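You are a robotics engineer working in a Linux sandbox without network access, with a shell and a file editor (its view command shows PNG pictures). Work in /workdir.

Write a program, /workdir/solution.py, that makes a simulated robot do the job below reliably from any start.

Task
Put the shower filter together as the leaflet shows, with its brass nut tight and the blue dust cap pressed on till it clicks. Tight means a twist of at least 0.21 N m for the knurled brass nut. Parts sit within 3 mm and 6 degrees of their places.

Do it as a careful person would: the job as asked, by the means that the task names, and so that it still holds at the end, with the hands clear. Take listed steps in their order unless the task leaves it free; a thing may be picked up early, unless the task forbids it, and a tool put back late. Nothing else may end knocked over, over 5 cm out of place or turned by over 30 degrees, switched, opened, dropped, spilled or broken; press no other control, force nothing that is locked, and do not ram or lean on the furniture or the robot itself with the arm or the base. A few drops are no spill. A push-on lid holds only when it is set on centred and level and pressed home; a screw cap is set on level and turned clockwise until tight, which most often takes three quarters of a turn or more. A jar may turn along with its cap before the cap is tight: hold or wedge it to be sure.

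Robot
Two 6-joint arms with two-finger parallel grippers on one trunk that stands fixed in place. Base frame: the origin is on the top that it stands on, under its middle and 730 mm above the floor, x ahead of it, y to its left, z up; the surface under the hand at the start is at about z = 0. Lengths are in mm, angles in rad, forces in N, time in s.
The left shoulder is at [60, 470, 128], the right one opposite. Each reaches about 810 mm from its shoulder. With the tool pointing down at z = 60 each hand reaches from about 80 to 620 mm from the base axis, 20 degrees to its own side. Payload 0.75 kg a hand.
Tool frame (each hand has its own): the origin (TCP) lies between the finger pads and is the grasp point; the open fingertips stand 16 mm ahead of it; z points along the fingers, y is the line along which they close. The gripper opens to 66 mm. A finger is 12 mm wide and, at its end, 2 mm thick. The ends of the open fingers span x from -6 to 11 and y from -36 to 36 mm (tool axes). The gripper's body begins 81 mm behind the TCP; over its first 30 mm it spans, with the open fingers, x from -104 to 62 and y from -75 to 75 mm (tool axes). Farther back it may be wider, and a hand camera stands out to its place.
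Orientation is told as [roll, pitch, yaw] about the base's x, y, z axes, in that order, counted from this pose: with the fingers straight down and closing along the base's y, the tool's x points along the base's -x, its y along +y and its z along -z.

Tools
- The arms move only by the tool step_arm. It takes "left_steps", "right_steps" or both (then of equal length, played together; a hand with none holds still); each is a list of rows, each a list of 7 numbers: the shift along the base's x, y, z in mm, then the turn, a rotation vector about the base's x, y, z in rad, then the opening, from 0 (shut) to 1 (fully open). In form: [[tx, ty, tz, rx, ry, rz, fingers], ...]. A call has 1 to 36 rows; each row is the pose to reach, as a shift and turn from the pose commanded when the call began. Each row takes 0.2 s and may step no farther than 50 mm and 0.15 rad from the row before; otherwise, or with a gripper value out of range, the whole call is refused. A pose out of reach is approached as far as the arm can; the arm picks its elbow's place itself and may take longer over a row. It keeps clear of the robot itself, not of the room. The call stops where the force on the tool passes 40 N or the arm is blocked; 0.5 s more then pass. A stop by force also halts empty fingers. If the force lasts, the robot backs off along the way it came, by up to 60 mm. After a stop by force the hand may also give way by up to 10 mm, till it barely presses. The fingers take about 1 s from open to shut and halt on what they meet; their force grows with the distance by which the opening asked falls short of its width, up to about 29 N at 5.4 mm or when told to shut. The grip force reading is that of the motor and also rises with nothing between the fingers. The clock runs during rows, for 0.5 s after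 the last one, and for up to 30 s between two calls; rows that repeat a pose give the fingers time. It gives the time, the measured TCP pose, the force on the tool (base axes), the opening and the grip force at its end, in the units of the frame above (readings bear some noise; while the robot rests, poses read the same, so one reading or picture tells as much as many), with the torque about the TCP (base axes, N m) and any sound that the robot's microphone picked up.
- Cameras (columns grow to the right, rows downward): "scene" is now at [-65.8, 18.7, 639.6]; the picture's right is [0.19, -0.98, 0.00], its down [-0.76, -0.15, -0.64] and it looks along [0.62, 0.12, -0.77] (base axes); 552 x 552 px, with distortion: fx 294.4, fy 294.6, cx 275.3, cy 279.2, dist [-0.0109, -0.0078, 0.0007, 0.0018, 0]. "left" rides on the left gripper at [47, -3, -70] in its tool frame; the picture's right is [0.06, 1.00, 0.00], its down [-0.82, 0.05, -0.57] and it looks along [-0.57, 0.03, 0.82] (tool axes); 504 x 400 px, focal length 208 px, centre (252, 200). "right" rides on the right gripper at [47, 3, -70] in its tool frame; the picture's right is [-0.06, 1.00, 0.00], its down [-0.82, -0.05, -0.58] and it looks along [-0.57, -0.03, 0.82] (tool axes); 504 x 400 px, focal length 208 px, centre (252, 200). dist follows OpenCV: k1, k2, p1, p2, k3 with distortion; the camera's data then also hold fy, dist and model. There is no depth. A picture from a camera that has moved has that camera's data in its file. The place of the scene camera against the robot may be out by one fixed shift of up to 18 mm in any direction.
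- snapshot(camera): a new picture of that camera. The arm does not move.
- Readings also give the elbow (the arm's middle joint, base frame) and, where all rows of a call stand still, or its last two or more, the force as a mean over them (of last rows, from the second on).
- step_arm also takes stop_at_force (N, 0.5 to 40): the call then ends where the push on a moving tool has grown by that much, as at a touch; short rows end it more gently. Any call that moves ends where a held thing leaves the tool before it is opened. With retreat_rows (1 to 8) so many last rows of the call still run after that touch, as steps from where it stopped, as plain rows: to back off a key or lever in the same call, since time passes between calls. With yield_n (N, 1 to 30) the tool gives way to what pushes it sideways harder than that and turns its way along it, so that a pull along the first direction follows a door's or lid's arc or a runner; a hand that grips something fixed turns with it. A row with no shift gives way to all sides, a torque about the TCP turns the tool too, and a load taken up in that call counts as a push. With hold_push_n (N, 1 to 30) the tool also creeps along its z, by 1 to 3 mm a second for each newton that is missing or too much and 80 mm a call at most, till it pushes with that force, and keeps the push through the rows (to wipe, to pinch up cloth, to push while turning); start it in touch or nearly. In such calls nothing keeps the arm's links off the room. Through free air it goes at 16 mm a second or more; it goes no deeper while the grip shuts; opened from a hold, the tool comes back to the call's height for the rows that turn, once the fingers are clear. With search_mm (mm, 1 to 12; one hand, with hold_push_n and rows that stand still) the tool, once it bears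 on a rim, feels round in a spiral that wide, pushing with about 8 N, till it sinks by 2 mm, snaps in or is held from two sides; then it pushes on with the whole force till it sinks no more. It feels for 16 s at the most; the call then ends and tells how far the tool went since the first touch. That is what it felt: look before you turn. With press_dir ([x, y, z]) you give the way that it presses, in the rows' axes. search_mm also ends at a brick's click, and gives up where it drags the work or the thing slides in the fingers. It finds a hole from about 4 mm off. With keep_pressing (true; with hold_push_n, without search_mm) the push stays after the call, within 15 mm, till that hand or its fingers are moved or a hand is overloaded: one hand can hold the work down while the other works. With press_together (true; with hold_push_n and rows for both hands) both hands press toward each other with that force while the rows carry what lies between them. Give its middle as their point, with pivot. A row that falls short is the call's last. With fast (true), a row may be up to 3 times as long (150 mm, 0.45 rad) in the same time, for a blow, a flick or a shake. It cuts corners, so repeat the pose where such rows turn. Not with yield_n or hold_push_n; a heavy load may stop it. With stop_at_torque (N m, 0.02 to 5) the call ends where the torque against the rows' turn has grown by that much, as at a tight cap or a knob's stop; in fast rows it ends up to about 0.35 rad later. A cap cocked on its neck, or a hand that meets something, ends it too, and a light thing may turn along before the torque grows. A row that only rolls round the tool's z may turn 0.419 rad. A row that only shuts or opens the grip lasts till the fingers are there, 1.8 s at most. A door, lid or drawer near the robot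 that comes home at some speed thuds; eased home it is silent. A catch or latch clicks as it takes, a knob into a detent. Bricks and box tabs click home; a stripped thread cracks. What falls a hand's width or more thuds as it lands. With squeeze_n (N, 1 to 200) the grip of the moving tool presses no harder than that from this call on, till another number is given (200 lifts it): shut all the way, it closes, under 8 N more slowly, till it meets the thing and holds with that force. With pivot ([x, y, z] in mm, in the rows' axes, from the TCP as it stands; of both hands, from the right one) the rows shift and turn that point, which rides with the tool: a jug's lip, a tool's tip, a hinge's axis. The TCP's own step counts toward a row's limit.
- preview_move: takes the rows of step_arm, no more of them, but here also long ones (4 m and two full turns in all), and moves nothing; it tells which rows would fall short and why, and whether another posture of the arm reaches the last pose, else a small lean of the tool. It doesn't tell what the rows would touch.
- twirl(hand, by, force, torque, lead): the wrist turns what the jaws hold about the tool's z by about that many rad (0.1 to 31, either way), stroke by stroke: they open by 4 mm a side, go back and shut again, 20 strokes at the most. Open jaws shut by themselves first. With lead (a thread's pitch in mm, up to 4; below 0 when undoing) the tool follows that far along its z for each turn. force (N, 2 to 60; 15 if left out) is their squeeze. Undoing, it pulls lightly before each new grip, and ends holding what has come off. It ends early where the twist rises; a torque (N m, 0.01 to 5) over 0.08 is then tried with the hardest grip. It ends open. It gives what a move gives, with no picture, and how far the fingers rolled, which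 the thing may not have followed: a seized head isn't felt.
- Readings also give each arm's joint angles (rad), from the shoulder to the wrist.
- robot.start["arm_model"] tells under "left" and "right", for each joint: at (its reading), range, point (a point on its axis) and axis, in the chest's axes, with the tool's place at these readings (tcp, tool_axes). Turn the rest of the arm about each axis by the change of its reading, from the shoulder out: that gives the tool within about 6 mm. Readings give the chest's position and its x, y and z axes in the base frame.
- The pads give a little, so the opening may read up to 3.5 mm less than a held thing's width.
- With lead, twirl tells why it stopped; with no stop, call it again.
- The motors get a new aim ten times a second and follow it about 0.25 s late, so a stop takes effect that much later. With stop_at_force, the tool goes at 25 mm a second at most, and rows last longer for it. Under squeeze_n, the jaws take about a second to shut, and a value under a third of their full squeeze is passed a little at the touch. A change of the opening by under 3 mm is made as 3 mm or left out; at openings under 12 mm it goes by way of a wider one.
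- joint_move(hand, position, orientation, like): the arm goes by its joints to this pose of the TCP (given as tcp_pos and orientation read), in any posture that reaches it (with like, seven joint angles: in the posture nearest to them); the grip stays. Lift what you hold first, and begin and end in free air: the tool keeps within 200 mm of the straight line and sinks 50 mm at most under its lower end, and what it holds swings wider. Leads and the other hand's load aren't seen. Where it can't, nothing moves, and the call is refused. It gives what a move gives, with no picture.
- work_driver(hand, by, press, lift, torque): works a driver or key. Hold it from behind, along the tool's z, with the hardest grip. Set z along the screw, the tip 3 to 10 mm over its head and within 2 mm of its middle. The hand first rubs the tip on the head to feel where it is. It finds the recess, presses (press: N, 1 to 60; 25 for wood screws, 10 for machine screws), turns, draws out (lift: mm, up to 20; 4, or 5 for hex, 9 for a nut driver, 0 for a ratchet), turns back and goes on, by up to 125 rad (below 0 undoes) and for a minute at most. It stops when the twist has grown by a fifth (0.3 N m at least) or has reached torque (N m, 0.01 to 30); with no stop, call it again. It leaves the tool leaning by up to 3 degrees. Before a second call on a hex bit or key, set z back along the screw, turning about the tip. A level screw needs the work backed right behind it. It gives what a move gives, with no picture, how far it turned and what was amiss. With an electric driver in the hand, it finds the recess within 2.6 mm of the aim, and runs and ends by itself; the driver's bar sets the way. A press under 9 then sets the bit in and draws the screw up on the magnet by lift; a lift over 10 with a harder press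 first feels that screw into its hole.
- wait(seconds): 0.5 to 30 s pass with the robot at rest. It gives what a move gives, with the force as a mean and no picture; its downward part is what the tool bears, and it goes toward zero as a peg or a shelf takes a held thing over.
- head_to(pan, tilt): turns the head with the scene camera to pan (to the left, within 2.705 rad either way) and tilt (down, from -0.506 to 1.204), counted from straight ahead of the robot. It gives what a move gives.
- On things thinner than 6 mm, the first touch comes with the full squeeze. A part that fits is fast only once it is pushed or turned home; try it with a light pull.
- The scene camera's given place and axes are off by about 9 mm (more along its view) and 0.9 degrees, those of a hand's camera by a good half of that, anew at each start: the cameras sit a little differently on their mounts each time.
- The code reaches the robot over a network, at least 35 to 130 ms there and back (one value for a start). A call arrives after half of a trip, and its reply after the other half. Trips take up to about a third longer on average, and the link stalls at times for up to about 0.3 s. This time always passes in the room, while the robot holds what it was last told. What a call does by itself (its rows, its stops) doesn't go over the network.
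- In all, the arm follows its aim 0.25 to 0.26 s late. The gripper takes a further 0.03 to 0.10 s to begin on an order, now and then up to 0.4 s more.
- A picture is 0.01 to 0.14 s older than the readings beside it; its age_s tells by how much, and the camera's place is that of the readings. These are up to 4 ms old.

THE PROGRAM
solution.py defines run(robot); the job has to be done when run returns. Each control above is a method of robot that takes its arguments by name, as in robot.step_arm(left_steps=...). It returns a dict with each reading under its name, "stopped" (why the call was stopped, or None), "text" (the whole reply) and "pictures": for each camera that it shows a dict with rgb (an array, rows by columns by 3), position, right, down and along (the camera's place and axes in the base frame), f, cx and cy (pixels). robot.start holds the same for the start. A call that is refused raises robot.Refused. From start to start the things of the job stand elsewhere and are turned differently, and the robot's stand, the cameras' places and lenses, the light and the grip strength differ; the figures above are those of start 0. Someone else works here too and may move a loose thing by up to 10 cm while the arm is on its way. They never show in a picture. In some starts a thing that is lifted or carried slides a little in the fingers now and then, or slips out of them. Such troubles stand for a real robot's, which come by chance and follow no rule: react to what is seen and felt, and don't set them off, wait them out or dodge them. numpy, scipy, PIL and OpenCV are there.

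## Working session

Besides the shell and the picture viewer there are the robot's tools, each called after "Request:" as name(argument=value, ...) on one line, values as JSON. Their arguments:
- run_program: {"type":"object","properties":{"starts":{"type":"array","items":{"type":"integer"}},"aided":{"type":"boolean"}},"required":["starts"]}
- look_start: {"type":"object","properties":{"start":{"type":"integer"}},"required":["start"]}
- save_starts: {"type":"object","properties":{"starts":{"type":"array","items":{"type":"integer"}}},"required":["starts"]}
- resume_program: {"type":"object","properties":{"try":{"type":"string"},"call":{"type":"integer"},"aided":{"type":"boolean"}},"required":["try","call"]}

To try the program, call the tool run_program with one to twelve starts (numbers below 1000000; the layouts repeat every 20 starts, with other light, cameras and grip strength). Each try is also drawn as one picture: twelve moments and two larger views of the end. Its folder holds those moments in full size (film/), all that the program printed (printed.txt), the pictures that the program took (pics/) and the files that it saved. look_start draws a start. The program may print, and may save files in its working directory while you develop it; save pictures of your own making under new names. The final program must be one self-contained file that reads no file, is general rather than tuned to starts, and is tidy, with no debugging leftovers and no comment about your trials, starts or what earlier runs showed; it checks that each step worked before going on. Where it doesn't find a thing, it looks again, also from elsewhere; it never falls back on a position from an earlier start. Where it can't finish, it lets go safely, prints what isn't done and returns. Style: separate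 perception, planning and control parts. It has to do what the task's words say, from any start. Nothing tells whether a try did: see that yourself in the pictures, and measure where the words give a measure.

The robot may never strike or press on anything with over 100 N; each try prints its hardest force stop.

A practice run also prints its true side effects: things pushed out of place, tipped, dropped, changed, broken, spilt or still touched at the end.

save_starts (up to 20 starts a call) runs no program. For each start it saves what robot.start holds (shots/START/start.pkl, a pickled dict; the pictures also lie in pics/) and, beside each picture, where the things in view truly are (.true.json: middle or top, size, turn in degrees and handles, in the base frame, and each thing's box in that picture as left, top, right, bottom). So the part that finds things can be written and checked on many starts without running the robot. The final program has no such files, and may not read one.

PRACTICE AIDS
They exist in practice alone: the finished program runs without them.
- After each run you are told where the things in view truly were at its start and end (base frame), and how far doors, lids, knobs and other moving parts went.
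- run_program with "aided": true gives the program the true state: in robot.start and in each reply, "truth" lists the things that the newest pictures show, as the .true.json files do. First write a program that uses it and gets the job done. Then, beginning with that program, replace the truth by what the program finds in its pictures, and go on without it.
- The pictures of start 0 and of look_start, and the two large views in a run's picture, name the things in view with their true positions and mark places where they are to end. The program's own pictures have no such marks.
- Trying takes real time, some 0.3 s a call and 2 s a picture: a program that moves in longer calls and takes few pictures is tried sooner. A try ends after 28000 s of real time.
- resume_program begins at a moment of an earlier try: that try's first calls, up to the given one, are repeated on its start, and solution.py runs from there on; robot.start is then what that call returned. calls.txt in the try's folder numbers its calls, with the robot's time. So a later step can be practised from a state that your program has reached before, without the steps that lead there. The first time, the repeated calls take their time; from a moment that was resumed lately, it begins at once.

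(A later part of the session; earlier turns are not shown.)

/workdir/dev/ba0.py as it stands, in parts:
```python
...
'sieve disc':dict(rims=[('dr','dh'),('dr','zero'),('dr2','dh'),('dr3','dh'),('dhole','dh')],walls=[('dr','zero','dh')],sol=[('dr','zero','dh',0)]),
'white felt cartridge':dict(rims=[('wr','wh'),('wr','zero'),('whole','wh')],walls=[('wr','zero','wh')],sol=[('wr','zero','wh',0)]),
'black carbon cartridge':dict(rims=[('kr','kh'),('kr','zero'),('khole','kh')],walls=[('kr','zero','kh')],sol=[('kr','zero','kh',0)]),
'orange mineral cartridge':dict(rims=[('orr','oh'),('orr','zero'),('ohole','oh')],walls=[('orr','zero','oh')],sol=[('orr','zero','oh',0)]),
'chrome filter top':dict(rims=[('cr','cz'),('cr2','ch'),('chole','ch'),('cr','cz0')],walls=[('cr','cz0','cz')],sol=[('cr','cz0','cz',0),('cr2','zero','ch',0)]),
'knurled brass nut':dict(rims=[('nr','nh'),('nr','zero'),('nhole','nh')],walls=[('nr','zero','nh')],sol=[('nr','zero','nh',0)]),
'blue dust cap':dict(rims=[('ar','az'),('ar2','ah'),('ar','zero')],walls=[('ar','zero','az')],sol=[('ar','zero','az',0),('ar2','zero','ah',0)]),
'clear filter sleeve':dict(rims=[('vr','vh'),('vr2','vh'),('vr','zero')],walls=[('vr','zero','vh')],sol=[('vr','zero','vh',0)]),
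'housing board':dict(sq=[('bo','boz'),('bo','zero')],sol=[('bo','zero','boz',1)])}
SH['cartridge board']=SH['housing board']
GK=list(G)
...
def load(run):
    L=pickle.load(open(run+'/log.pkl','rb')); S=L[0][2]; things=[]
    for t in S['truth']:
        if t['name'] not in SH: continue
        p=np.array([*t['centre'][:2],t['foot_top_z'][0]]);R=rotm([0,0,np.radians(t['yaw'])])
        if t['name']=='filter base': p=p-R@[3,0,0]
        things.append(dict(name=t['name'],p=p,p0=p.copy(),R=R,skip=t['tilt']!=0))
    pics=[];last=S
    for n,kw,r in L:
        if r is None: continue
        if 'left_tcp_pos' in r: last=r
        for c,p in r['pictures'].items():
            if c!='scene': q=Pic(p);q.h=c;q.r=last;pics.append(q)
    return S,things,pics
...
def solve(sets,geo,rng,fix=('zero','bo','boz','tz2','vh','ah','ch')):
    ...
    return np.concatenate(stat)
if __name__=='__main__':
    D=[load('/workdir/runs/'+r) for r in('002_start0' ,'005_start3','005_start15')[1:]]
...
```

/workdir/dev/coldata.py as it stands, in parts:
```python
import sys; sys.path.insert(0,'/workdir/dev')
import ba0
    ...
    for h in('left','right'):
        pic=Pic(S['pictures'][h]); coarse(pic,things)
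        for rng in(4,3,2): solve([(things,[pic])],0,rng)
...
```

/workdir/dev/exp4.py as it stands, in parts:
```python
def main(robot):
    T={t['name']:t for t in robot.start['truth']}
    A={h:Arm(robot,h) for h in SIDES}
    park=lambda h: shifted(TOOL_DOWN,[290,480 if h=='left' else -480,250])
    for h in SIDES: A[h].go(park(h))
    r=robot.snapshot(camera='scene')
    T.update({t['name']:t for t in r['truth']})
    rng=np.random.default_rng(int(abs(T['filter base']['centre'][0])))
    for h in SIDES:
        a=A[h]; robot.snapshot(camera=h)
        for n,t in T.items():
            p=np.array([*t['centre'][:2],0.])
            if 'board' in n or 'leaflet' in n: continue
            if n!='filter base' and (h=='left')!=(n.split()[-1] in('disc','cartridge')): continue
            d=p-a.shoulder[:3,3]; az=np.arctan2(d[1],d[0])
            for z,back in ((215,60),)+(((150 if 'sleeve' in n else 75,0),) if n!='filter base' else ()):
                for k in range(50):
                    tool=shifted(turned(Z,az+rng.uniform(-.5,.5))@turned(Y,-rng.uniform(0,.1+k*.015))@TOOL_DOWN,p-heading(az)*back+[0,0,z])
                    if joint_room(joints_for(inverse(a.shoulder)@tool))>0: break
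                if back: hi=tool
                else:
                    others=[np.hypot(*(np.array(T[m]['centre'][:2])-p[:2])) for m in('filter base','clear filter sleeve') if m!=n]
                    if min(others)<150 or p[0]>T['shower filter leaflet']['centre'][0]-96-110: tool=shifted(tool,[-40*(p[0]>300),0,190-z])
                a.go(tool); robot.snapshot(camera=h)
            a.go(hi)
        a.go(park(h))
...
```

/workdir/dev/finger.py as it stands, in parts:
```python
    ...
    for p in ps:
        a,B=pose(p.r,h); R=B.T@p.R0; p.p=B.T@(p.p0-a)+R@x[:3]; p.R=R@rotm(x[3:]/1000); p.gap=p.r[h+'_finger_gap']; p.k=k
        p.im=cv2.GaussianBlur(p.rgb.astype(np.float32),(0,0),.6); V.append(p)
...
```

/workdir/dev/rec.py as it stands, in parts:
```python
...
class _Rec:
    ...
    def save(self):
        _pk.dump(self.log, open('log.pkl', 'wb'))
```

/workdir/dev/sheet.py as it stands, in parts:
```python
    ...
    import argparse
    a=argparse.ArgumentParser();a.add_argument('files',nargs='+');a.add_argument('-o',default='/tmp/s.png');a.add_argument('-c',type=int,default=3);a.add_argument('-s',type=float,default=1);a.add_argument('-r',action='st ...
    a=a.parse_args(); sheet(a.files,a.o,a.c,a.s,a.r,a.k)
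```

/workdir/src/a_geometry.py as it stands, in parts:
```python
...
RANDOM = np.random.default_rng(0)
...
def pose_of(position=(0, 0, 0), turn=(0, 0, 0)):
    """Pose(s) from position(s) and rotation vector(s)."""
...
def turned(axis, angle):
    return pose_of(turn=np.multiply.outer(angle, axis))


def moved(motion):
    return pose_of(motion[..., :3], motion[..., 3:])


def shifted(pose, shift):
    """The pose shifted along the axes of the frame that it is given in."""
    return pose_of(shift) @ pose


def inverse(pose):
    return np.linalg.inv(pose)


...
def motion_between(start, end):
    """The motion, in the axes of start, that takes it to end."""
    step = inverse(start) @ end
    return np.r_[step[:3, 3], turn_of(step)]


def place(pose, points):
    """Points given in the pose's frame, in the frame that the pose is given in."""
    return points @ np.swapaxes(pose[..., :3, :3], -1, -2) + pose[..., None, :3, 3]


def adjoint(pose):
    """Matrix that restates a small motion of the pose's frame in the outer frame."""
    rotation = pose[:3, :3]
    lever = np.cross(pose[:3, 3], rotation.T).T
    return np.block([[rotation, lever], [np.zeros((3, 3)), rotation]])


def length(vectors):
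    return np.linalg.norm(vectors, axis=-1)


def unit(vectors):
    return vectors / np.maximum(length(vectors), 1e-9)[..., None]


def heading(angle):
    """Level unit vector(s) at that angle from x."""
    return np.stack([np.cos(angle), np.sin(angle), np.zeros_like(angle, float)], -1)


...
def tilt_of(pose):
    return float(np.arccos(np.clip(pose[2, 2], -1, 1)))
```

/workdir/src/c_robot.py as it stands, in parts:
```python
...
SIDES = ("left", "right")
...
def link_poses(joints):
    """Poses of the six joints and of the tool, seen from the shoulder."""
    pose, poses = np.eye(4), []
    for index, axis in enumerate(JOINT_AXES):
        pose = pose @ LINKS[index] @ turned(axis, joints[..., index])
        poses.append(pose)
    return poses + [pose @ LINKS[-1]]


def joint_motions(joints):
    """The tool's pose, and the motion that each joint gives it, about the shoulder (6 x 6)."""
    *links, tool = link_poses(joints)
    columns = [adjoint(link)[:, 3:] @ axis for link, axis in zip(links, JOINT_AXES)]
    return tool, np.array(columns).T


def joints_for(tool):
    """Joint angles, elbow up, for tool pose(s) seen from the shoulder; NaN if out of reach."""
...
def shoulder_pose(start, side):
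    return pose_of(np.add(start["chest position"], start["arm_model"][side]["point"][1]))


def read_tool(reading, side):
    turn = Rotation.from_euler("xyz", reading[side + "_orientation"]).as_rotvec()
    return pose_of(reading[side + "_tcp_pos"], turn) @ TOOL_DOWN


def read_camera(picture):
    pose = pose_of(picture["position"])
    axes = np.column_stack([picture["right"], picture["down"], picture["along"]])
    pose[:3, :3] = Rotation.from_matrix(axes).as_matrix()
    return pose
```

```bash
cd /workdir/src
cat > b_things.py <<'EOF'


# ----------------------------------------------------------------------------------------
# Models of the things
# ----------------------------------------------------------------------------------------

@dataclass(frozen=True)
class Solid:
    """A cylinder about z between two heights; with half_width, a box of that footprint."""
    radius: float
    low: float
    high: float
    half_width: float = 0.0

    def distance(self, points):
        """Distance of points from the surface, negative inside."""
        if self.half_width:
            beyond = [abs(points[..., 0]) - self.radius, abs(points[..., 1]) - self.half_width]
        else:
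            beyond = [length(points[..., :2]) - self.radius]
        beyond.append(np.maximum(self.low - points[..., 2], points[..., 2] - self.high))
        beyond = np.stack(beyond, -1)
        return length(np.maximum(beyond, 0)) + np.minimum(beyond.max(-1), 0)

    def hides(self, points, eye, margin):
        """Which points lie behind or inside the solid, grown by margin, for that eye."""
        rays = eye - points
        slabs = [(2, self.low - margin, self.high + margin)]
        enter, leave = np.zeros(len(points)), np.ones(len(points))
        radius = self.radius + margin
        with np.errstate(all="ignore"):
            if self.half_width:
                width = self.half_width + margin
                slabs += [(0, -radius, radius), (1, -width, width)]
            else:
                square = (rays[:, :2] ** 2).sum(1)
                middle = -(points[:, :2] * rays[:, :2]).sum(1) / square
                half = np.sqrt(middle ** 2 - ((points[:, :2] ** 2).sum(1) - radius ** 2) / square)
                enter, leave = np.maximum(enter, middle - half), np.minimum(leave, middle + half)
            for axis, low, high in slabs:
                ends = (np.array([[low], [high]]) - points[:, axis]) / rays[:, axis]
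                enter, leave = np.maximum(enter, ends.min(0)), np.minimum(leave, ends.max(0))
        return enter < leave

    def ring(self, count, scale, margin, heights):
        """Points round the solid: its outline times scale, plus margin."""
        way = heading(np.arange(count) * 2.39996)
        size = np.array([self.radius, self.half_width or self.radius, 0])
        if self.half_width:
            way /= abs(way).max(1, keepdims=True)
        return way * (size * np.reshape(scale, (-1, 1)) + margin) + np.outer(heights, Z)

    def silhouette(self, eye):
        """The straight edges that part the solid from its background, as pairs of ends."""
        if not self.half_width:
            if length(eye[:2]) < 1.1 * self.radius:
                return []
            angles = np.arctan2(eye[1], eye[0]) + np.arccos(self.radius / length(eye[:2])) * np.array([-1, 1])
            return [(foot + self.low * Z, foot + self.high * Z) for foot in self.radius * heading(angles)]
        edges, size = [], np.array([self.radius, self.half_width, 0])
        for out in (X, -X, Y, -Y):
            middle = out * size + (self.low if out @ (eye - out * size) > 0 else self.high) * Z
            half = 0.9 * np.cross(Z, out) * size
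            edges.append((middle - half, middle + half))
        return edges


class Shape:
    """Solids, circular edges (radius, height) and the colour by which a thing is known."""

    def __init__(self, colour, solids, rims=(), two_ended=False):
        self.colour, self.solids, self.two_ended = colour, [Solid(*s) for s in solids], two_ended
        self.height = max(solid.high for solid in self.solids)
        self.rims = [*rims, *((r, self.height - z) for r, z in rims if two_ended)]
        body = self.solids[0]
        self.radius, self.round = body.radius, not body.half_width
        self.middle = pose_of((body.low + body.high) / 2 * Z)
        share = (np.arange(48) + 0.5) / 48
        heights = body.low + (body.high - body.low) * (0.1 + 0.8 * (share * 17 % 1))
        margin = 2 + 0.3 * min(body.radius, 40) + 0.3 * min(body.high - body.low, 25)
        self.inner = body.ring(48, 0.45 + 0.47 * np.sqrt(share), 0, heights)
        self.outer = body.ring(48, 1, margin, heights)

    def edges(self, eye, pixel):
        """Points along the edges, about three pixels apart, and the edges' directions there."""
        lines = [edge for solid in self.solids for edge in solid.silhouette(eye)]
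        samples = [sample_line(start, end, 3 * pixel) for start, end in lines]
        for radius, height in self.rims:
            count = int(np.clip(2 * radius / pixel, 10, 90))
            out = heading(np.arange(count) * 2 * np.pi / count)
            samples.append((radius * out + height * Z, np.cross(Z, out)))
        points, directions = map(np.concatenate, zip(*samples))
        seen = ~self.hides(points, eye, -0.3)
        return points[seen], directions[seen]

    def hides(self, points, eye, margin):
        return np.any([solid.hides(points, eye, margin) for solid in self.solids], axis=0)

    def distance(self, points):
        return np.min([solid.distance(points) for solid in self.solids], axis=0)


def sample_line(start, end, spacing):
    count = int(np.clip(length(end - start) / spacing, 1, 40))
    share = (np.arange(count)[:, None] + 0.5) / count
    return start + share * (end - start), np.tile(unit(end - start), (count, 1))


def cartridge(colour):
    return Shape(colour, [(21.55, 0, 24)], [(21.55, 0), (6.4, 0)], two_ended=True)


BASE, SIEVE, WHITE, BLACK, ORANGE, SLEEVE, TOP, NUT, CAP, LEAFLET = (
    "filter base", "sieve disc", "white cartridge", "black cartridge", "orange cartridge",
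    "clear sleeve", "chrome top", "brass nut", "blue cap", "leaflet")
BOARDS = ("board", "other board")
BOARD_HEIGHT, POST_HEIGHT, LEAFLET_LEAN = 8.0, 166.0, 0.47

SHAPES = {
    LEAFLET: Shape("white", [(148.5, -2, 0, 210)]),
    BASE: Shape("steel", [(44, 0, 8, 44), (29.05, 8, 34.6), (23.6, 34.6, 38), (6.15, 38, 141), (6, 141, 164.2),
                          (5, 164.2, 166)], [(29.05, 34.6), (23.6, 38), (6, 164.2), (5, 166)]),
    **{name: Shape("board", [(95, 0, BOARD_HEIGHT, 95)]) for name in BOARDS},
    SIEVE: Shape("teal", [(22, 0, 10)], [(22, 0), (19, 0), (9.4, 0), (6.3, 0)], two_ended=True),
    BLACK: cartridge("black"),
    ORANGE: cartridge("orange"),
    CAP: Shape("blue", [(9.6, 0, 15)], [(9.6, 0), (9.55, 14.7), (6.3, 0)]),
    WHITE: cartridge("white"),
    TOP: Shape("chrome", [(29.1, 5, 15.7), (23.7, 0, 5), (26.2, 15.7, 19)],
               [(29.1, 5), (29.1, 15.7), (26.2, 19), (6, 19), (23.7, 0), (6, 0)]),
    SLEEVE: Shape("clear", [(27.9, 0, 94)], [(27.9, 0), (24.1, 0)], two_ended=True),
    NUT: Shape("brass", [(15, 0, 12)], [(15, 0), (5.75, 0)], two_ended=True),
}

# The parts in the leaflet's order, each with the height of its underside in the whole filter.
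SEATS = {SIEVE: 38, WHITE: 48, BLACK: 72, ORANGE: 96, SLEEVE: 34.6, TOP: 123.6, NUT: 142.6, CAP: 154.6}

# Colours, as means and spreads of (lightness, red over green, green over blue), all
# logarithmic and counted from the colour of the table.
COLOURS = {
    "table": [((0, 0, 0), (0.17, 0.04, 0.06)), ((-0.45, 0, 0), (0.3, 0.06, 0.08))],
    "board": [((0.15, -0.055, 0.085), (0.16, 0.025, 0.04))],
    "white": [((0.58, -0.23, -0.24), (0.18, 0.05, 0.07))],
    "steel": [((0.35, -0.25, -0.26), (0.3, 0.05, 0.06))],
    "chrome": [((0.2, -0.24, -0.26), (0.5, 0.06, 0.07))],
    "clear": [((0.06, -0.24, -0.19), (0.15, 0.08, 0.09))],
    "teal": [((-0.05, -1.0, -0.38), (0.3, 0.4, 0.12)), ((0.1, -0.45, -0.3), (0.2, 0.12, 0.07))],
    "black": [((-0.9, -0.25, -0.3), (0.35, 0.09, 0.11)), ((-1.7, -0.25, -0.3), (0.4, 0.15, 0.15))],
    "orange": [((0.05, 0.27, 0.37), (0.28, 0.08, 0.13))],
    "brass": [((-0.1, 0, 0.6), (0.45, 0.09, 0.28))],
    "blue": [((-0.1, -0.66, -0.75), (0.4, 0.22, 0.17))],
}
EOF
cat >> c_robot.py <<'EOF'


class Fingers:
    """The two fingers at one opening, as a shape that the hand's camera can be set by."""
    colour, round, middle = "black", False, np.eye(4)
    EDGES = np.array([[(6.2, -0.2, 14.8), (1.1, -0.2, 14.9)],
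                      [(-0.6, 0.0, 14.3), (-22.0, 6.0, -43.2)],
                      [(11.4, 8.5, 3.0), (17.1, 21.5, -25.9)]])
    CORNERS = np.array([(8, -0.2, 15), (-0.6, -0.3, 17), (11, 7.6, 5), (18.2, 24, -31.4), (-26, 7, -54),
                        (20, 30, -50), (-26, 40, -54)])

    def __init__(self, gap):
        def both(points):
            return [(points + gap / 2 * Y) * [1, sign, 1] for sign in (1, -1)]
        self.lines, self.corners = np.concatenate(both(self.EDGES)), both(self.CORNERS)
        rim = np.concatenate([np.linspace(*edge, 10) for edge in self.EDGES[1:]])
        inward = 3 * unit(self.EDGES[1:].mean((0, 1)) - rim)
        self.inner, self.outer = np.concatenate(both(rim + inward)), np.concatenate(both(rim - inward))

    def edges(self, eye, pixel):
        return map(np.concatenate, zip(*(sample_line(*line, 4 * pixel) for line in self.lines)))
EOF
cat > d_perception.py <<'EOF'


# ----------------------------------------------------------------------------------------
# Perception
# ----------------------------------------------------------------------------------------

class View:
    """One picture, freed of distortion, with maps of its edges and colours."""

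    DIRECTIONS = 8

    def __init__(self, picture):
        self.rgb, self.focal = picture["rgb"], picture["f"]
        self.centre = np.array([picture["cx"], picture["cy"]]) - 0.5
        if "dist" in picture:
            lens = np.array([[self.focal, 0, self.centre[0]], [0, picture["fy"], self.centre[1]], [0, 0, 1]])
            square = lens.copy()
            square[1, 1] = self.focal
            self.rgb = cv2.undistort(self.rgb, lens, np.array(picture["dist"]), None, square)
        self.smooth = cv2.GaussianBlur(self.rgb.astype(np.float32), (0, 0), 0.6)
        self.size = np.array(self.rgb.shape[1::-1])
        self.open = np.zeros(self.rgb.shape[:2], np.uint8)
        self.open[4:-4, 4:-4] = 1
        self.likeness = {}

    def project(self, points):
        """Pixels of points given in the camera's frame; far outside for those behind it."""
        return points[..., :2] * (self.focal / np.maximum(points[..., 2:], 1e-3)) + self.centre

    def read(self, image, points, *layer):
        pixels = np.rint(np.clip(self.project(points), 0, self.size - 1)).astype(int)
        return image[(*layer, pixels[..., 1], pixels[..., 0])]

    def cover(self, corners, margin):
        """Leaves out what the hull of these corners hides."""
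        points = np.linspace(corners[:, None], corners[None], 8).reshape(-1, 3)
        pixels = self.project(points[points[:, 2] > 8])
        if len(pixels):
            hull = cv2.convexHull(np.rint(pixels).astype(np.int32))
            cv2.fillConvexPoly(self.open, hull, 0)
            cv2.polylines(self.open, [hull], True, 0, 2 * margin + 1)

    def table_colour(self, points):
        """Colour of the wood among these points of the table, or None if too little shows."""
        colours = np.log(self.read(self.smooth, points[self.read(self.open, points) > 0]) + 6)
        wood = colours[colours[:, 0] - colours[:, 2] > 0.2]
        return np.median(wood, axis=0) if len(wood) > 60 else None

    def develop(self, table):
        """Works out the maps, with the table's colour as the measure of light and cast."""
        red, green, blue = np.moveaxis(np.log(self.smooth + 6) - table.astype(np.float32), -1, 0)
        self.tones = np.stack([(red + green + blue) / 3, red - green, green - blue], -1)
        self.wood = self.density("table") + self.density("board")
        self.levels = self.smooth * np.float32(100 / np.exp(table.mean()))
        soft = cv2.GaussianBlur(self.levels, (0, 0), 0.7)
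        across, down = (cv2.Sobel(soft, cv2.CV_32F, *order, scale=1 / 8) for order in ((1, 0), (0, 1)))
        xx, xy, yy = ((a * b).sum(-1) for a, b in ((across, across), (across, down), (down, down)))
        normals = heading(np.arange(self.DIRECTIONS) * np.pi / self.DIRECTIONS).astype(np.float32)
        steep = np.sqrt([abs(c * c * xx + 2 * c * s * xy + s * s * yy) for c, s, _ in normals])
        self.edge = (steep - np.roll(steep, self.DIRECTIONS // 2, 0)) / (steep.max(0) + 5) * self.open

    def density(self, colour):
        return sum(np.exp(-0.5 * (((self.tones - np.float32(mean)) / np.float32(spread)) ** 2).sum(-1))
                   / np.float32(np.prod(spread)) for mean, spread in COLOURS[colour])

    def like(self, colour):
        """For each pixel, the chance that it shows that colour rather than wood."""
        if colour not in self.likeness:
            own = self.density(colour)
            rest = self.density("table") if colour == "board" else self.wood
            self.likeness[colour] = own / (own + rest + 5) * self.open
        return self.likeness[colour]

    def nearest_edges(self, pixels, normals, reach):
        """How far along each normal the most fitting edge lies, in pixels, and its strength."""
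        steps = np.arange(-reach - 1, reach + 1.01, 0.5)
        profile = 0
        for aside in (-1, 0, 1):
            at = (pixels + aside * normals[:, ::-1] * [1, -1])[:, None] + steps[:, None] * normals[:, None]
            profile = profile + cv2.remap(self.levels, at.astype(np.float32), None, cv2.INTER_CUBIC) / 3
        slope = length(profile[:, 2:] - profile[:, :-2])
        before, here, after, steps = slope[:, :-2], slope[:, 1:-1], slope[:, 2:], steps[2:-2]
        merit = ((here >= before) & (here >= after)) * np.sqrt(here) * np.exp(-1.4 * (steps / reach) ** 2)
        best = np.arange(len(pixels)), merit.argmax(1)
        bend = np.minimum(before[best] - 2 * here[best] + after[best], -1e-6)
        found = merit[best] > 0
        return steps[best[1]] + found * 0.25 * (before[best] - after[best]) / bend, found * here[best]


@dataclass
class Match:
    """A shape fitted to a picture; poses here are seen from the camera."""
    pose: np.ndarray
    score: float = 0.0      # edges and colour together
    colour: float = 0.0     # share of the shape that shows its colour
    support: float = 0.0    # share of its edges that the picture bears out
    information: np.ndarray = None


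class Matcher:
    """Finds the pose of one shape in one picture; others, (pose, shape) each, may hide it."""

    def __init__(self, view, shape, others=()):
        self.view, self.shape, self.others = view, shape, others

    def visible(self, points):
        seen = self.view.read(self.view.open, points) > 0
        for pose, shape in self.others:
            back = inverse(pose)
            seen &= ~shape.hides(place(back, points), back[:3, 3], 1.0)
        return seen

    def share_in_view(self, pose):
        return self.visible(place(pose, self.shape.inner)).mean()

    def outline(self, pose):
        """The edge points that show at this pose, their normals in the picture, and their share."""
        pixel = length((pose @ self.shape.middle)[:3, 3]) / self.view.focal
        points, directions = self.shape.edges(inverse(pose)[:3, 3], pixel)
        seen = self.visible(place(pose, points))
        points, directions = points[seen], directions[seen]
        run = self.view.project(place(pose, points + 0.01 * directions)) - self.view.project(place(pose, points))
        return points, unit(run[:, ::-1] * [1, -1]), seen.mean()

    def colour_scores(self, poses, inner, outer):
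        like = self.view.like(self.shape.colour)
        inside, outside = (self.view.read(like, place(poses, cloud)).sum(-1) / max(len(cloud), 8)
                           for cloud in (inner, outer))
        return inside, inside - outside

    def rate(self, pose, tries):
        """The best match among tried poses, all close to the given one."""
        points, normals, _ = self.outline(pose)
        layer = np.rint(np.arctan2(normals[:, 1], normals[:, 0]) / np.pi * View.DIRECTIONS).astype(int)
        thin = slice(None, None, len(points) // 120 + 1)
        edges = self.view.read(self.view.edge, place(tries, points[thin]), layer[thin] % View.DIRECTIONS)
        clouds = (cloud[self.visible(place(pose, cloud))] for cloud in (self.shape.inner, self.shape.outer))
        inside, contrast = self.colour_scores(tries, *clouds)
        scores = edges.sum(-1) / max(edges.shape[-1], 12) + 0.5 * contrast
        best = scores.argmax()
        return Match(tries[best], scores[best], inside[best])

    def search(self, seeds, spread, rounds=6):
        """Random search round each seed, ever narrower; spread is a root of the covariance."""
        matches = [Match(seed) for seed in seeds]
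        for stage in range(rounds):
            count = 1200 if stage == 0 and len(seeds) < 4 else 250
            for index, match in enumerate(matches):
                motions = RANDOM.normal(size=(count, 6)) @ spread.T * 0.6 ** stage
                motions[0] = 0
                matches[index] = self.rate(match.pose, match.pose @ moved(motions))
            matches.sort(key=lambda match: -match.score)
            del matches[max(2, len(matches) // 2):]
        return matches

    def refine(self, pose, expected, covariance):
        """Fits the edges, starting at pose and weighed against what was expected."""
        prior = np.linalg.inv(covariance)
        for reach in (3, 3, 2, 2, 2, 2):
            points, normals, _ = self.outline(pose)
            if len(points) < 8:
                return Match(pose)
            seen = place(pose, points)
            pixels = self.view.project(seen)
            offsets, strength = self.view.nearest_edges(pixels, normals, reach)
            pull = np.c_[normals, -(normals * seen[:, :2]).sum(1) / seen[:, 2]] * self.view.focal / seen[:, 2:]
            pull = pull @ pose[:3, :3]
            swelling = np.sign((normals * (pixels - pixels.mean(0))).sum(1))
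            effect = np.c_[pull, np.cross(points, pull), swelling]
            weights = np.clip(strength / 8, 0, 1) ** 2 / (1 + (offsets / (0.25 * reach)) ** 2) ** 2
            weights *= min(1, 30 / len(points)) / 0.35 ** 2
            normal, moment = (effect.T * weights) @ effect, effect.T @ (weights * offsets)
            coupling = normal[:6, 6] / (normal[6, 6] + 1 / 0.2 ** 2)
            information = normal[:6, :6] - np.outer(coupling, normal[6, :6])
            moment = moment[:6] - coupling * moment[6] - prior @ motion_between(expected, pose)
            pose = pose @ moved(np.linalg.solve(information + prior, moment))
        match = self.rate(pose, pose[None])
        match.support, match.information = np.mean((abs(offsets) < 0.8) & (strength > 3)), information
        return match


class Belief:
    """A tree of poses with one joint Gaussian over their errors: a Kalman filter.

    An entry is a pose in its parent's frame, or the offsets of an arm's six joints.
    """

    def __init__(self):
        self.covariance = np.zeros((0, 0))
        self.slots, self.values, self.parents, self.joints = {}, {}, {}, {}

    def declare(self, key, value, sigma, parent=None, about=np.eye(4)):
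        """Starts an entry anew; sigma is in its own axes, for turns about the given frame."""
        if key not in self.slots:
            self.slots[key] = slice(len(self.covariance), len(self.covariance) + 6)
            self.covariance = np.pad(self.covariance, (0, 6))
        self.values[key], self.parents[key] = value, parent
        self.forget(key, 0, sigma, about)

    def forget(self, key, kept, sigma, about=np.eye(4)):
        """Scales an entry's error by kept and adds a new, independent one."""
        slot, root = self.slots[key], adjoint(about) * sigma
        self.covariance[slot] *= kept
        self.covariance[:, slot] *= kept
        self.covariance[slot, slot] += root @ root.T

    def chain(self, key):
        """The entry's pose in the base frame, and how all the errors move it."""
        if key is None:
            return np.eye(4), np.zeros((6, len(self.covariance)))
        pose, effect = self.chain(self.parents[key])
        if key in self.joints:
            tool, motions = joint_motions(self.joints[key] + self.values[key])
            effect[:, self.slots[key]] += adjoint(pose) @ motions
            return pose @ tool, effect
        pose = pose @ self.values[key]
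        effect[:, self.slots[key]] += adjoint(pose)
        return pose, effect

    def pose(self, key):
        return self.chain(key)[0]

    def relative(self, observer, key):
        """The entry as the observer should see it: pose, effect of the errors, covariance."""
        (eye, eye_effect), (pose, effect) = self.chain(observer), self.chain(key)
        effect = adjoint(inverse(pose)) @ (effect - eye_effect)
        floor = np.diag([0.1, 0.1, 0.1, 5e-4, 5e-4, 5e-4]) ** 2
        return inverse(eye) @ pose, effect, effect @ self.covariance @ effect.T + floor

    def correct(self, observer, key, seen, information):
        """Takes in a fit that has already been weighed against the expected pose."""
        expected, effect, covariance = self.relative(observer, key)
        gain = self.covariance @ effect.T @ np.linalg.inv(covariance)
        change = gain @ motion_between(expected, seen)
        gained = covariance - np.linalg.inv(np.linalg.inv(covariance) + information)
        self.covariance -= gain @ gained @ gain.T
        self.covariance = (self.covariance + self.covariance.T) / 2
        for entry, slot in self.slots.items():
            value = self.values[entry]
            self.values[entry] = value + change[slot] if entry in self.joints else value @ moved(change[slot])
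EOF
```

```text
(no output)
```

```bash
cd /workdir/src
cat >> c_robot.py <<'EOF'


def box_corners(xs, ys, zs):
    return np.array(list(itertools.product(xs, ys, zs)), float)


def rod_corners(radius, low, high):
    ring = radius * heading(np.arange(8) * np.pi / 4)
    return np.concatenate([ring + low * Z, ring + high * Z])


# Rough hulls of an arm, each with the index of the link that carries it (None: the shoulder).
ARM_HULLS = [(None, rod_corners(105, -128, -105)), (None, rod_corners(68, -128, 30)),
             (1, box_corners((-25, 25), (-45, 45), (0, 320))), (1, box_corners((0, 85), (-45, 45), (270, 330))),
             (2, box_corners((-28, 28), (-40, 40), (0, 320)))]
HAND_HULLS = [(6, box_corners((-104, 62), (-75, 75), (-125, -81))), (6, box_corners((-45, 45), (-45, 45), (-210, -81)))]
HEAD_POST = Solid(48, 0, 650)
EOF
cat >> d_perception.py <<'EOF'


TABLE = Solid(400, -30, 0, 700)
TABLE_MIDDLE = 250 * X
PLAY = np.array([0.35, 0.35, 0.35, 0.0012, 0.0012, 0.0012])


def table_grid(step):
    """Places on the table where things may stand."""
    return box_corners(np.arange(20, 680, step), np.arange(-640, 641, step), [0])


def resting_poses(name, plain):
    """The ways in which the thing may lie on the table, at the origin; plain: the usual ones."""
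    shape = SHAPES[name]
    if name == LEAFLET:
        leaning = turned(Y, LEAFLET_LEAN - np.pi / 2) @ pose_of(shape.radius * X)
        return list(turned(Z, np.arange(-0.4, 0.41, 0.1)) @ leaning)
    if not shape.round:
        return list(turned(Z, np.arange(6) * np.pi / 12))
    standing = [pose_of(shape.height / 2 * Z) @ turned(X, flip) @ pose_of(-shape.height / 2 * Z)
                for flip in (0, np.pi)[:1 if shape.two_ended or plain else 2]]
    poses = [shifted(pose, BOARD_HEIGHT / 2 * Z) for pose in standing]
    if not plain:
        poses += [pose_of(6 * Z, 0.33 * hinge) @ standing[0] for hinge in heading(np.arange(6) * np.pi / 3)]
    if not plain or name == SLEEVE:
        poses += [pose_of((shape.radius + 3) * Z, np.pi / 2 * hinge) @ inverse(shape.middle)
                  for hinge in heading(np.arange(6 if shape.two_ended else 12) * np.pi / 6)]
    return poses


def right_way_up(pose, shape):
    """The same body, with the upper end taken as its top where both ends are alike."""
    return pose @ pose_of(shape.height * Z, np.pi * X) if shape.two_ended and pose[2, 2] < 0 else pose


class World:
    """Where the arms, the cameras and the things truly are, as learnt from pictures."""

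    def __init__(self, robot):
        self.robot, self.belief = robot, Belief()
        self.located = set()    # things whose place is known
        self.studied = set()    # of those, the ones that a hand's camera has made out in full
        self.shoulders, self.mounts, self.gaps, self.table_colours = {}, {}, {}, {}
        start, declare = robot.start, self.belief.declare
        for side in SIDES:
            self.shoulders[side] = shoulder_pose(start, side)
            self.mounts[side] = inverse(read_tool(start, side)) @ read_camera(start["pictures"][side])
            declare((side, "shoulder"), self.shoulders[side], [3, 3, 3, 0.006, 0.006, 0.004])
            declare((side, "joints"), np.zeros(6), [0.015, 0.01, 0.01, 0.04, 0.03, 0.04], (side, "shoulder"))
            declare((side, "tool"), np.eye(4), PLAY, (side, "joints"))
            declare(side, self.mounts[side], [6, 6, 7, 0.01, 0.01, 0.01], (side, "tool"))
            self.belief.joints[side, "joints"] = joints_for(inverse(self.shoulders[side]) @ read_tool(start, side))
        declare("head", read_camera(start["pictures"]["scene"]), 0)
        declare("scene", np.eye(4), [12, 12, 14, 0.015, 0.015, 0.015], "head")
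        self.note(start)

    # The arms

    def note(self, reading):
        for side in SIDES:
            self.note_tool(side, read_tool(reading, side))
            self.gaps[side] = reading[side + "_finger_gap"]

    def note_tool(self, side, tool):
        """Takes the tool's pose as read. The arm's play changes as it travels."""
        joints = joints_for(inverse(self.shoulders[side]) @ tool)
        kept = np.exp(-abs(joints - self.joints(side)).sum() / 0.6)
        self.belief.joints[side, "joints"] = joints
        self.belief.values[side, "tool"] = moved(kept * motion_between(np.eye(4), self.belief.values[side, "tool"]))
        self.belief.forget((side, "tool"), kept, PLAY * np.sqrt(1 - kept ** 2))

    def joints(self, side):
        return self.belief.joints[side, "joints"]

    def tool(self, side):
        return self.belief.pose((side, "tool"))

    def links_at(self, side, joints):
        """True poses of the links and the tool at these joint readings."""
        values = self.belief.values
        *links, tool = (values[side, "shoulder"] @ link for link in link_poses(joints + values[side, "joints"]))
        return [*links, tool @ values[side, "tool"]]

    def joints_at(self, side, tool):
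        """Joint readings at which the tool truly has that pose."""
        values = self.belief.values
        flange = inverse(values[side, "shoulder"]) @ tool @ inverse(values[side, "tool"])
        return joints_for(flange) - values[side, "joints"]

    # The things

    def pose(self, name):
        return self.belief.pose(name)

    def ground(self, point, margin=0.0):
        """Height of the table or board under a point."""
        for name in self.located.intersection(BOARDS):
            if (abs(place(inverse(self.pose(name)), point)[0, :2]) < SHAPES[name].radius + margin).all():
                return BOARD_HEIGHT
        return 0.0

    def put(self, name, pose, sigma, parent=None):
        """Takes the thing to be at that pose, riding on the parent from now on."""
        self.belief.declare(name, inverse(self.belief.pose(parent)) @ pose, sigma, parent, SHAPES[name].middle)
        self.located.add(name)

    def lose(self, name):
        self.located.discard(name)
        self.studied.discard(name)

    # Pictures

    def snapshot(self, camera):
        return Sight(self, camera, self.robot.snapshot(camera=camera)["pictures"][camera])


class Sight:
    """One picture set against the world, to find things in it and to correct the world by."""

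    def __init__(self, world, camera, picture):
        self.world, self.belief, self.camera, self.view = world, world.belief, camera, View(picture)
        if camera in SIDES:
            world.note_tool(camera, read_camera(picture) @ inverse(world.mounts[camera]))
        else:
            self.belief.values["head"] = read_camera(picture)
        bare = self.view.open.copy()
        self.cover_robot()
        table = self.view.table_colour(place(self.from_base(), self.bare_table()))
        if table is not None:
            world.table_colours[camera] = table
        self.view.open, covered = bare, self.view.open
        self.view.develop(world.table_colours.get(camera, np.log([140, 102, 74])))
        self.bare, self.view.open = bare, covered

    def from_base(self):
        return inverse(self.belief.pose(self.camera))

    def cover_robot(self):
        world, from_base = self.world, self.from_base()
        for side in SIDES:
            links = world.links_at(side, world.joints(side))
            for link, corners in ARM_HULLS + HAND_HULLS * (side != self.camera):
                pose = world.shoulders[side] if link is None else links[link]
                self.view.cover(place(from_base @ pose, corners), 4)
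            for corners in Fingers(world.gaps[side]).corners:
                self.view.cover(place(from_base @ links[-1], corners), 4)
        if self.camera == "scene":
            self.view.cover(place(from_base, rod_corners(HEAD_POST.radius, 0, 60)), 4)

    def bare_table(self):
        points = table_grid(12)
        for name in self.world.located:
            points = points[SHAPES[name].distance(place(inverse(self.world.pose(name)), points)) > 12]
        return points

    def matcher(self, name):
        from_base = self.from_base()
        others = [(from_base @ self.world.pose(other), SHAPES[other])
                  for other in self.world.located - {name, *BOARDS}]
        return Matcher(self.view, SHAPES[name], others)

    def fit(self, matcher, key):
        """Best match near where the entry is expected, and how far off that is, in sigmas."""
        expected, _, covariance = self.belief.relative(self.camera, key)
        matches = [matcher.refine(match.pose, expected, covariance)
                   for match in matcher.search([expected] * 3, 1.3 * np.linalg.cholesky(covariance))]
        return max(((match, surprise(expected, match.pose, covariance)) for match in matches),
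                   key=lambda pair: merit(*pair))

    def set_camera(self):
        """Learns from the fingers' edges how the hand's camera sits on its mount."""
        self.view.open, covered = self.bare, self.view.open
        match, _ = self.fit(Matcher(self.view, Fingers(self.world.gaps[self.camera])), (self.camera, "tool"))
        self.view.open = covered
        if match.support > 0.6:
            self.belief.correct(self.camera, (self.camera, "tool"), match.pose, match.information)
        return match

    def track(self, name):
        """Looks for a located thing at its place. True: there; False: gone; None: can't tell."""
        matcher = self.matcher(name)
        share = matcher.share_in_view(self.belief.relative(self.camera, name)[0])
        if share < 0.3:
            return None
        match, off = self.fit(matcher, name)
        self.last = match, off, share
        if match.support > 0.55 and match.colour > 0.25 and off < 5:
            self.belief.correct(self.camera, name, match.pose, match.information)
            return True
        return False if share > 0.6 and match.colour < 0.25 else None

    def candidates(self, name, matcher, near, reach):
        """The places, best first, where the picture shows the thing's colour in its size."""
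        shape, from_base = SHAPES[name], self.from_base()
        spots = table_grid(np.clip(shape.radius / 4, 3, 12))
        if near is not None:
            spots = spots[length((spots - near)[:, :2]) < reach]
        spots = spots[matcher.visible(place(from_base, spots + shape.middle[:3, 3]))]
        for other in self.world.located - {name}:
            if (other in BOARDS) == (name in BOARDS):
                points = place(inverse(self.world.pose(other)), spots + 8 * Z)
                spots = spots[SHAPES[other].distance(points) > 0.4 * shape.radius]
        poses = np.concatenate([shifted(pose, spots) for pose in resting_poses(name, True)])
        thin = slice(None, None, 2)
        _, scores = matcher.colour_scores(from_base @ poses, shape.inner[thin], shape.outer[thin])
        middles, found = (poses @ shape.middle)[:, :3, 3], []
        while len(found) < 3 and len(scores) and scores.max() > 0.12:
            found.append(poses[scores.argmax()])
            scores[length(middles - middles[scores.argmax()]) < 1.5 * shape.radius] = 0
        return found

    def at_height(self, pose, middle, height):
        """The pose slid along the line of sight until its middle is at that height."""
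        point = (pose @ middle)[:3, 3]
        ray = point - self.belief.pose(self.camera)[:3, 3]
        return shifted(pose, ray * (height - point[2]) / ray[2])

    def find(self, name, near=None, reach=0.0):
        """Seeks the thing anew, anywhere or within reach of a place; tells whether it was found."""
        shape, matcher, from_base = SHAPES[name], self.matcher(name), self.from_base()
        plain = self.camera == "scene"
        lean = 0.12 if shape.round and not plain else 0.015
        slack = np.clip(0.2 * shape.radius, 3, 8)
        spread = adjoint(shape.middle) * [slack, slack, slack, lean, lean, 0 if shape.round else 0.08]
        sigma = [30, 30, 0.2, 0.001, 0.001, 0.2] if name != LEAFLET else [2, 30, 30, 0.1, 0.02, 0.1]
        tried = []
        for candidate in self.candidates(name, matcher, near, reach):
            seeds = [candidate]
            if shape.round:
                middle = (candidate @ shape.middle)[:3, 3]
                seeds = [self.at_height(shifted(pose, middle - (pose @ shape.middle)[:3, 3]), shape.middle,
                                        (pose @ shape.middle)[2, 3]) for pose in resting_poses(name, plain)]
            for match in matcher.search([from_base @ seed for seed in seeds], spread):
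                tried.append(self.settle(name, matcher, match.pose))
        if not tried:
            return False
        match, off, pose, sigma, axes = max(tried, key=lambda entry: merit(*entry[:2]))
        self.last = match, off, sorted((round(merit(*entry[:2]), 2) for entry in tried), reverse=True)
        if merit(match, off) < 0.45 or match.colour < 0.25:
            return False
        self.belief.declare(name, pose, sigma, about=axes)
        self.belief.correct(self.camera, name, match.pose, match.information)
        self.world.located.add(name)
        if not plain:
            self.world.studied.add(name)
        return True

    def settle(self, name, matcher, seen):
        """Refines a rough match on the grounds that the thing rests on the table or a board."""
        shape, pose = SHAPES[name], self.belief.pose(self.camera) @ seen
        if shape.round:
            if shape.two_ended and pose[2, 2] < 0:
                pose, seen = right_way_up(pose, shape), seen @ pose_of(shape.height * Z, np.pi * X)
            upright = abs(pose[2, 2])
            height = 3 + upright * shape.height / 2 + np.sqrt(1 - min(upright, 1) ** 2) * shape.radius
            sigma = [30, 30, 4, 0.2, 0.2, 0.2]
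        else:
            usual = resting_poses(name, True)[0]
            way = (pose @ inverse(usual))[:2, 0]
            flat = turned(Z, np.arctan2(way[1], way[0])) @ usual
            height, sigma = (usual @ shape.middle)[2, 3], [30, 30, 0.2, 0.001, 0.001, 0.2]
            pose = shifted(flat, ((pose - flat) @ shape.middle)[:3, 3])
        pose = self.at_height(pose, shape.middle, height)
        axes = inverse(pose) @ pose_of((pose @ shape.middle)[:3, 3])
        self.belief.declare("trial", pose, sigma, about=axes)
        expected, _, covariance = self.belief.relative(self.camera, "trial")
        match = matcher.refine(seen, expected, covariance)
        return match, surprise(expected, match.pose, covariance), pose, sigma, axes


def surprise(expected, seen, covariance):
    motion = motion_between(expected, seen)
    return np.sqrt(motion @ np.linalg.solve(covariance, motion))


def merit(match, off):
    return match.score + 0.3 * match.support - 0.01 * off ** 2 if match.information is not None else -1
EOF
cd /workdir; cat > dev/off1.py <<'EOF'
import sys,pickle,time,glob,os
sys.path.insert(0,'/workdir/dev')
src=''.join(open(f).read() for f in sorted(glob.glob('/workdir/src/[a-d]_*.py')))
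open('/tmp/percep.py','w').write(src); sys.path.insert(0,'/tmp')
from percep import *
import percep
from PIL import Image
np.set_printoptions(precision=2,suppress=True,linewidth=200)
TN={'filter base':BASE,'sieve disc':SIEVE,'white felt cartridge':WHITE,'black carbon cartridge':BLACK,'orange mineral cartridge':ORANGE,'clear filter sleeve':SLEEVE,'chrome filter top':TOP,'knurled brass nut':NUT,'blue dust cap':CAP,'shower filter leaflet':LEAFLET,'housing board':'hb','cartridge board':'cb'}
class Fake:
    def __init__(s,start): s.start=start
def draw(sight,s=2,names=None):
    v=sight.view; im=v.rgb.copy(); im[v.open==0]=im[v.open==0]//2+[0,50,0]
    im=cv2.resize(im,None,fx=s,fy=s,interpolation=cv2.INTER_CUBIC)
    for n in names or sight.world.located:
        m=sight.matcher(n); P=sight.belief.relative(sight.camera,n)[0]; pts=m.outline(P)[0]
        for u in v.project(place(P,pts)): cv2.circle(im,tuple(np.round((u+.5)*s-.5).astype(int)),1 if s>1 else 0,(255,0,255),-1)
    return im
def err(w,n,T):
    P=w.pose(n)
    if n in BOARDS:
        t=min((T[k] for k in('hb','cb')),key=lambda t:length(P[:2,3]-t['centre'][:2]))
        return np.r_[P[:2,3]-t['centre'][:2],0,(np.degrees(np.arctan2(P[1,0],P[0,0]))-t['yaw']+45)%90-45]
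    t=T[n]
    if n==BASE: return np.r_[P[:2,3]-t['centre'][:2]+3*heading(np.radians(t['yaw']))[:2],0,(np.degrees(np.arctan2(P[1,0],P[0,0]))-t['yaw']+45)%90-45]
    if n==LEAFLET:
        b=place(P,-148.5*X)[0]; return np.r_[b[:2]-t['centre'][:2]+96*heading(np.radians(t['yaw']+90))[:2],b[2],np.degrees(np.arctan2(P[1,1],P[0,1]))-180-t['yaw']]
    return np.r_[place(P,SHAPES[n].height/2*Z)[0]-t['centre'],np.degrees(tilt_of(P))-t['tilt']]
if __name__=='__main__':
  ims=[]
  for run in sys.argv[1:]:
    L=pickle.load(open(run+'/log.pkl','rb'));S=L[0][2];w=World(Fake(S));T={TN[t['name']]:t for t in S['truth']}
    print(run)
    for n,kw,r in L[1:]:
        if r is None: continue
        T.update({TN[t['name']]:t for t in r.get('truth',[])})
        if 'left_tcp_pos' in r: w.note(r)
        if n=='snapshot' and 'scene' in r['pictures']:
            t0=time.time();s=Sight(w,'scene',r['pictures']['scene']);print('sight',round(time.time()-t0,2))
            for name in SHAPES:
                t0=time.time();s.last=None;ok=s.find(name);m=s.last
                print(f'{name[:8]:9s}',ok,m and np.array([m[0].score,m[0].colour,m[0].support,m[1]]),m and np.array(m[2]),err(w,name,T).round(0) if ok else '',round(time.time()-t0,1))
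            ims.append(draw(s)[200:900]);break
  Image.fromarray(np.hstack(ims[:2])).save('/tmp/s.png')
EOF
python3 dev/off1.py runs/006_start10 runs/006_start2
```

```text
runs/006_start10
sight 0.08
leaflet   True [0.96 0.95 0.76 3.06] [1.09 0.55 0.35] [-1.  7.  0. -3.] 0.2
filter b  True [0.94 0.99 0.82 1.32] [1.17 0.55 0.26] [-2.  1.  0. -1.] 0.2
board     True [0.92 0.85 0.65 0.65] [1.11 0.87 0.33] [ 4.  4.  0. -0.] 0.2
other bo  True [0.68 0.73 0.68 0.28] [0.88 0.32 0.29] [-2. 10.  0. -0.] 0.1
sieve di  True [1.05 0.98 0.64 0.31] [1.24 0.94 0.68] [ 2.  4. -4.  1.] 0.2
black ca  True [1.06 0.91 0.94 0.16] [1.34 0.6  0.42] [-1.  0.  3.  1.] 0.2
orange c  True [1.   0.93 0.85 0.41] [1.26 1.25 1.25] [-6.  1.  3.  4.] 0.2
blue cap  True [1.03 0.85 1.   0.32] [1.33 1.3 ] [-7.  8.  2.  4.] 0.3
white ca  True [1.17 0.95 1.   1.12] [1.46 0.94 0.73] [-2.  2. -1.  1.] 0.2
chrome t  True [0.85 0.72 0.65 0.86] [1.04 0.89 0.69] [-8.  6. -3. -6.] 0.2
clear sl  True [0.73 0.99 0.72 0.21] [0.95 0.94 0.64 0.63 0.45 0.41] [-2.  4. -4.  1.] 0.4
brass nu  True [0.94 0.9  0.96 0.27] [1.23 0.45 0.44] [-3.  5. -5.  2.] 0.3
runs/006_start2
sight 0.06
leaflet   True [0.75 0.85 0.78 1.16] [0.97 0.72 0.57] [ -4. -20.   0.   2.] 0.2
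filter b  True [0.95 0.89 0.86 0.65] [1.2  0.45 0.45] [ 14. -17.   0.   1.] 0.2
board     True [1.07 0.81 0.92 0.97] [1.33 1.04 0.38] [ 17. -25.   0.  -0.] 0.2
other bo  True [0.75 0.47 0.94 0.46] [1.03 0.37 0.32] [ 10. -10.   0.   0.] 0.1
sieve di  True [1.07 0.94 0.66 0.41] [1.27 1.03 0.92] [13. -5. -4.  4.] 0.2
black ca  True [1.17 0.98 1.   0.72] [1.47 0.95 0.77] [  7. -10.  -2.   1.] 0.2
orange c  True [0.94 0.93 0.95 0.27] [1.22 1.22 1.22] [ 16. -10.  -3.   2.] 0.2
blue cap  True [1.02 0.9  1.   0.43] [1.32 1.32 1.32] [ 10. -24.   2.   5.] 0.4
white ca  True [1.24 0.95 1.   0.69] [1.53 1.16 0.5 ] [  9. -13.  -2.   2.] 0.2
chrome t  True [1.17 0.99 0.79 0.27] [1.41 0.69 0.67] [ 14. -25.  -5.   3.] 0.2
clear sl  True [0.62 0.77 0.66 0.39] [0.81 0.65 0.6  0.56 0.54 0.29] [ 15. -27.   5.   1.] 0.5
brass nu  True [1.01 0.82 0.97 0.32] [1.3  1.3  0.78] [ 13. -20.   3.   3.] 0.3
```

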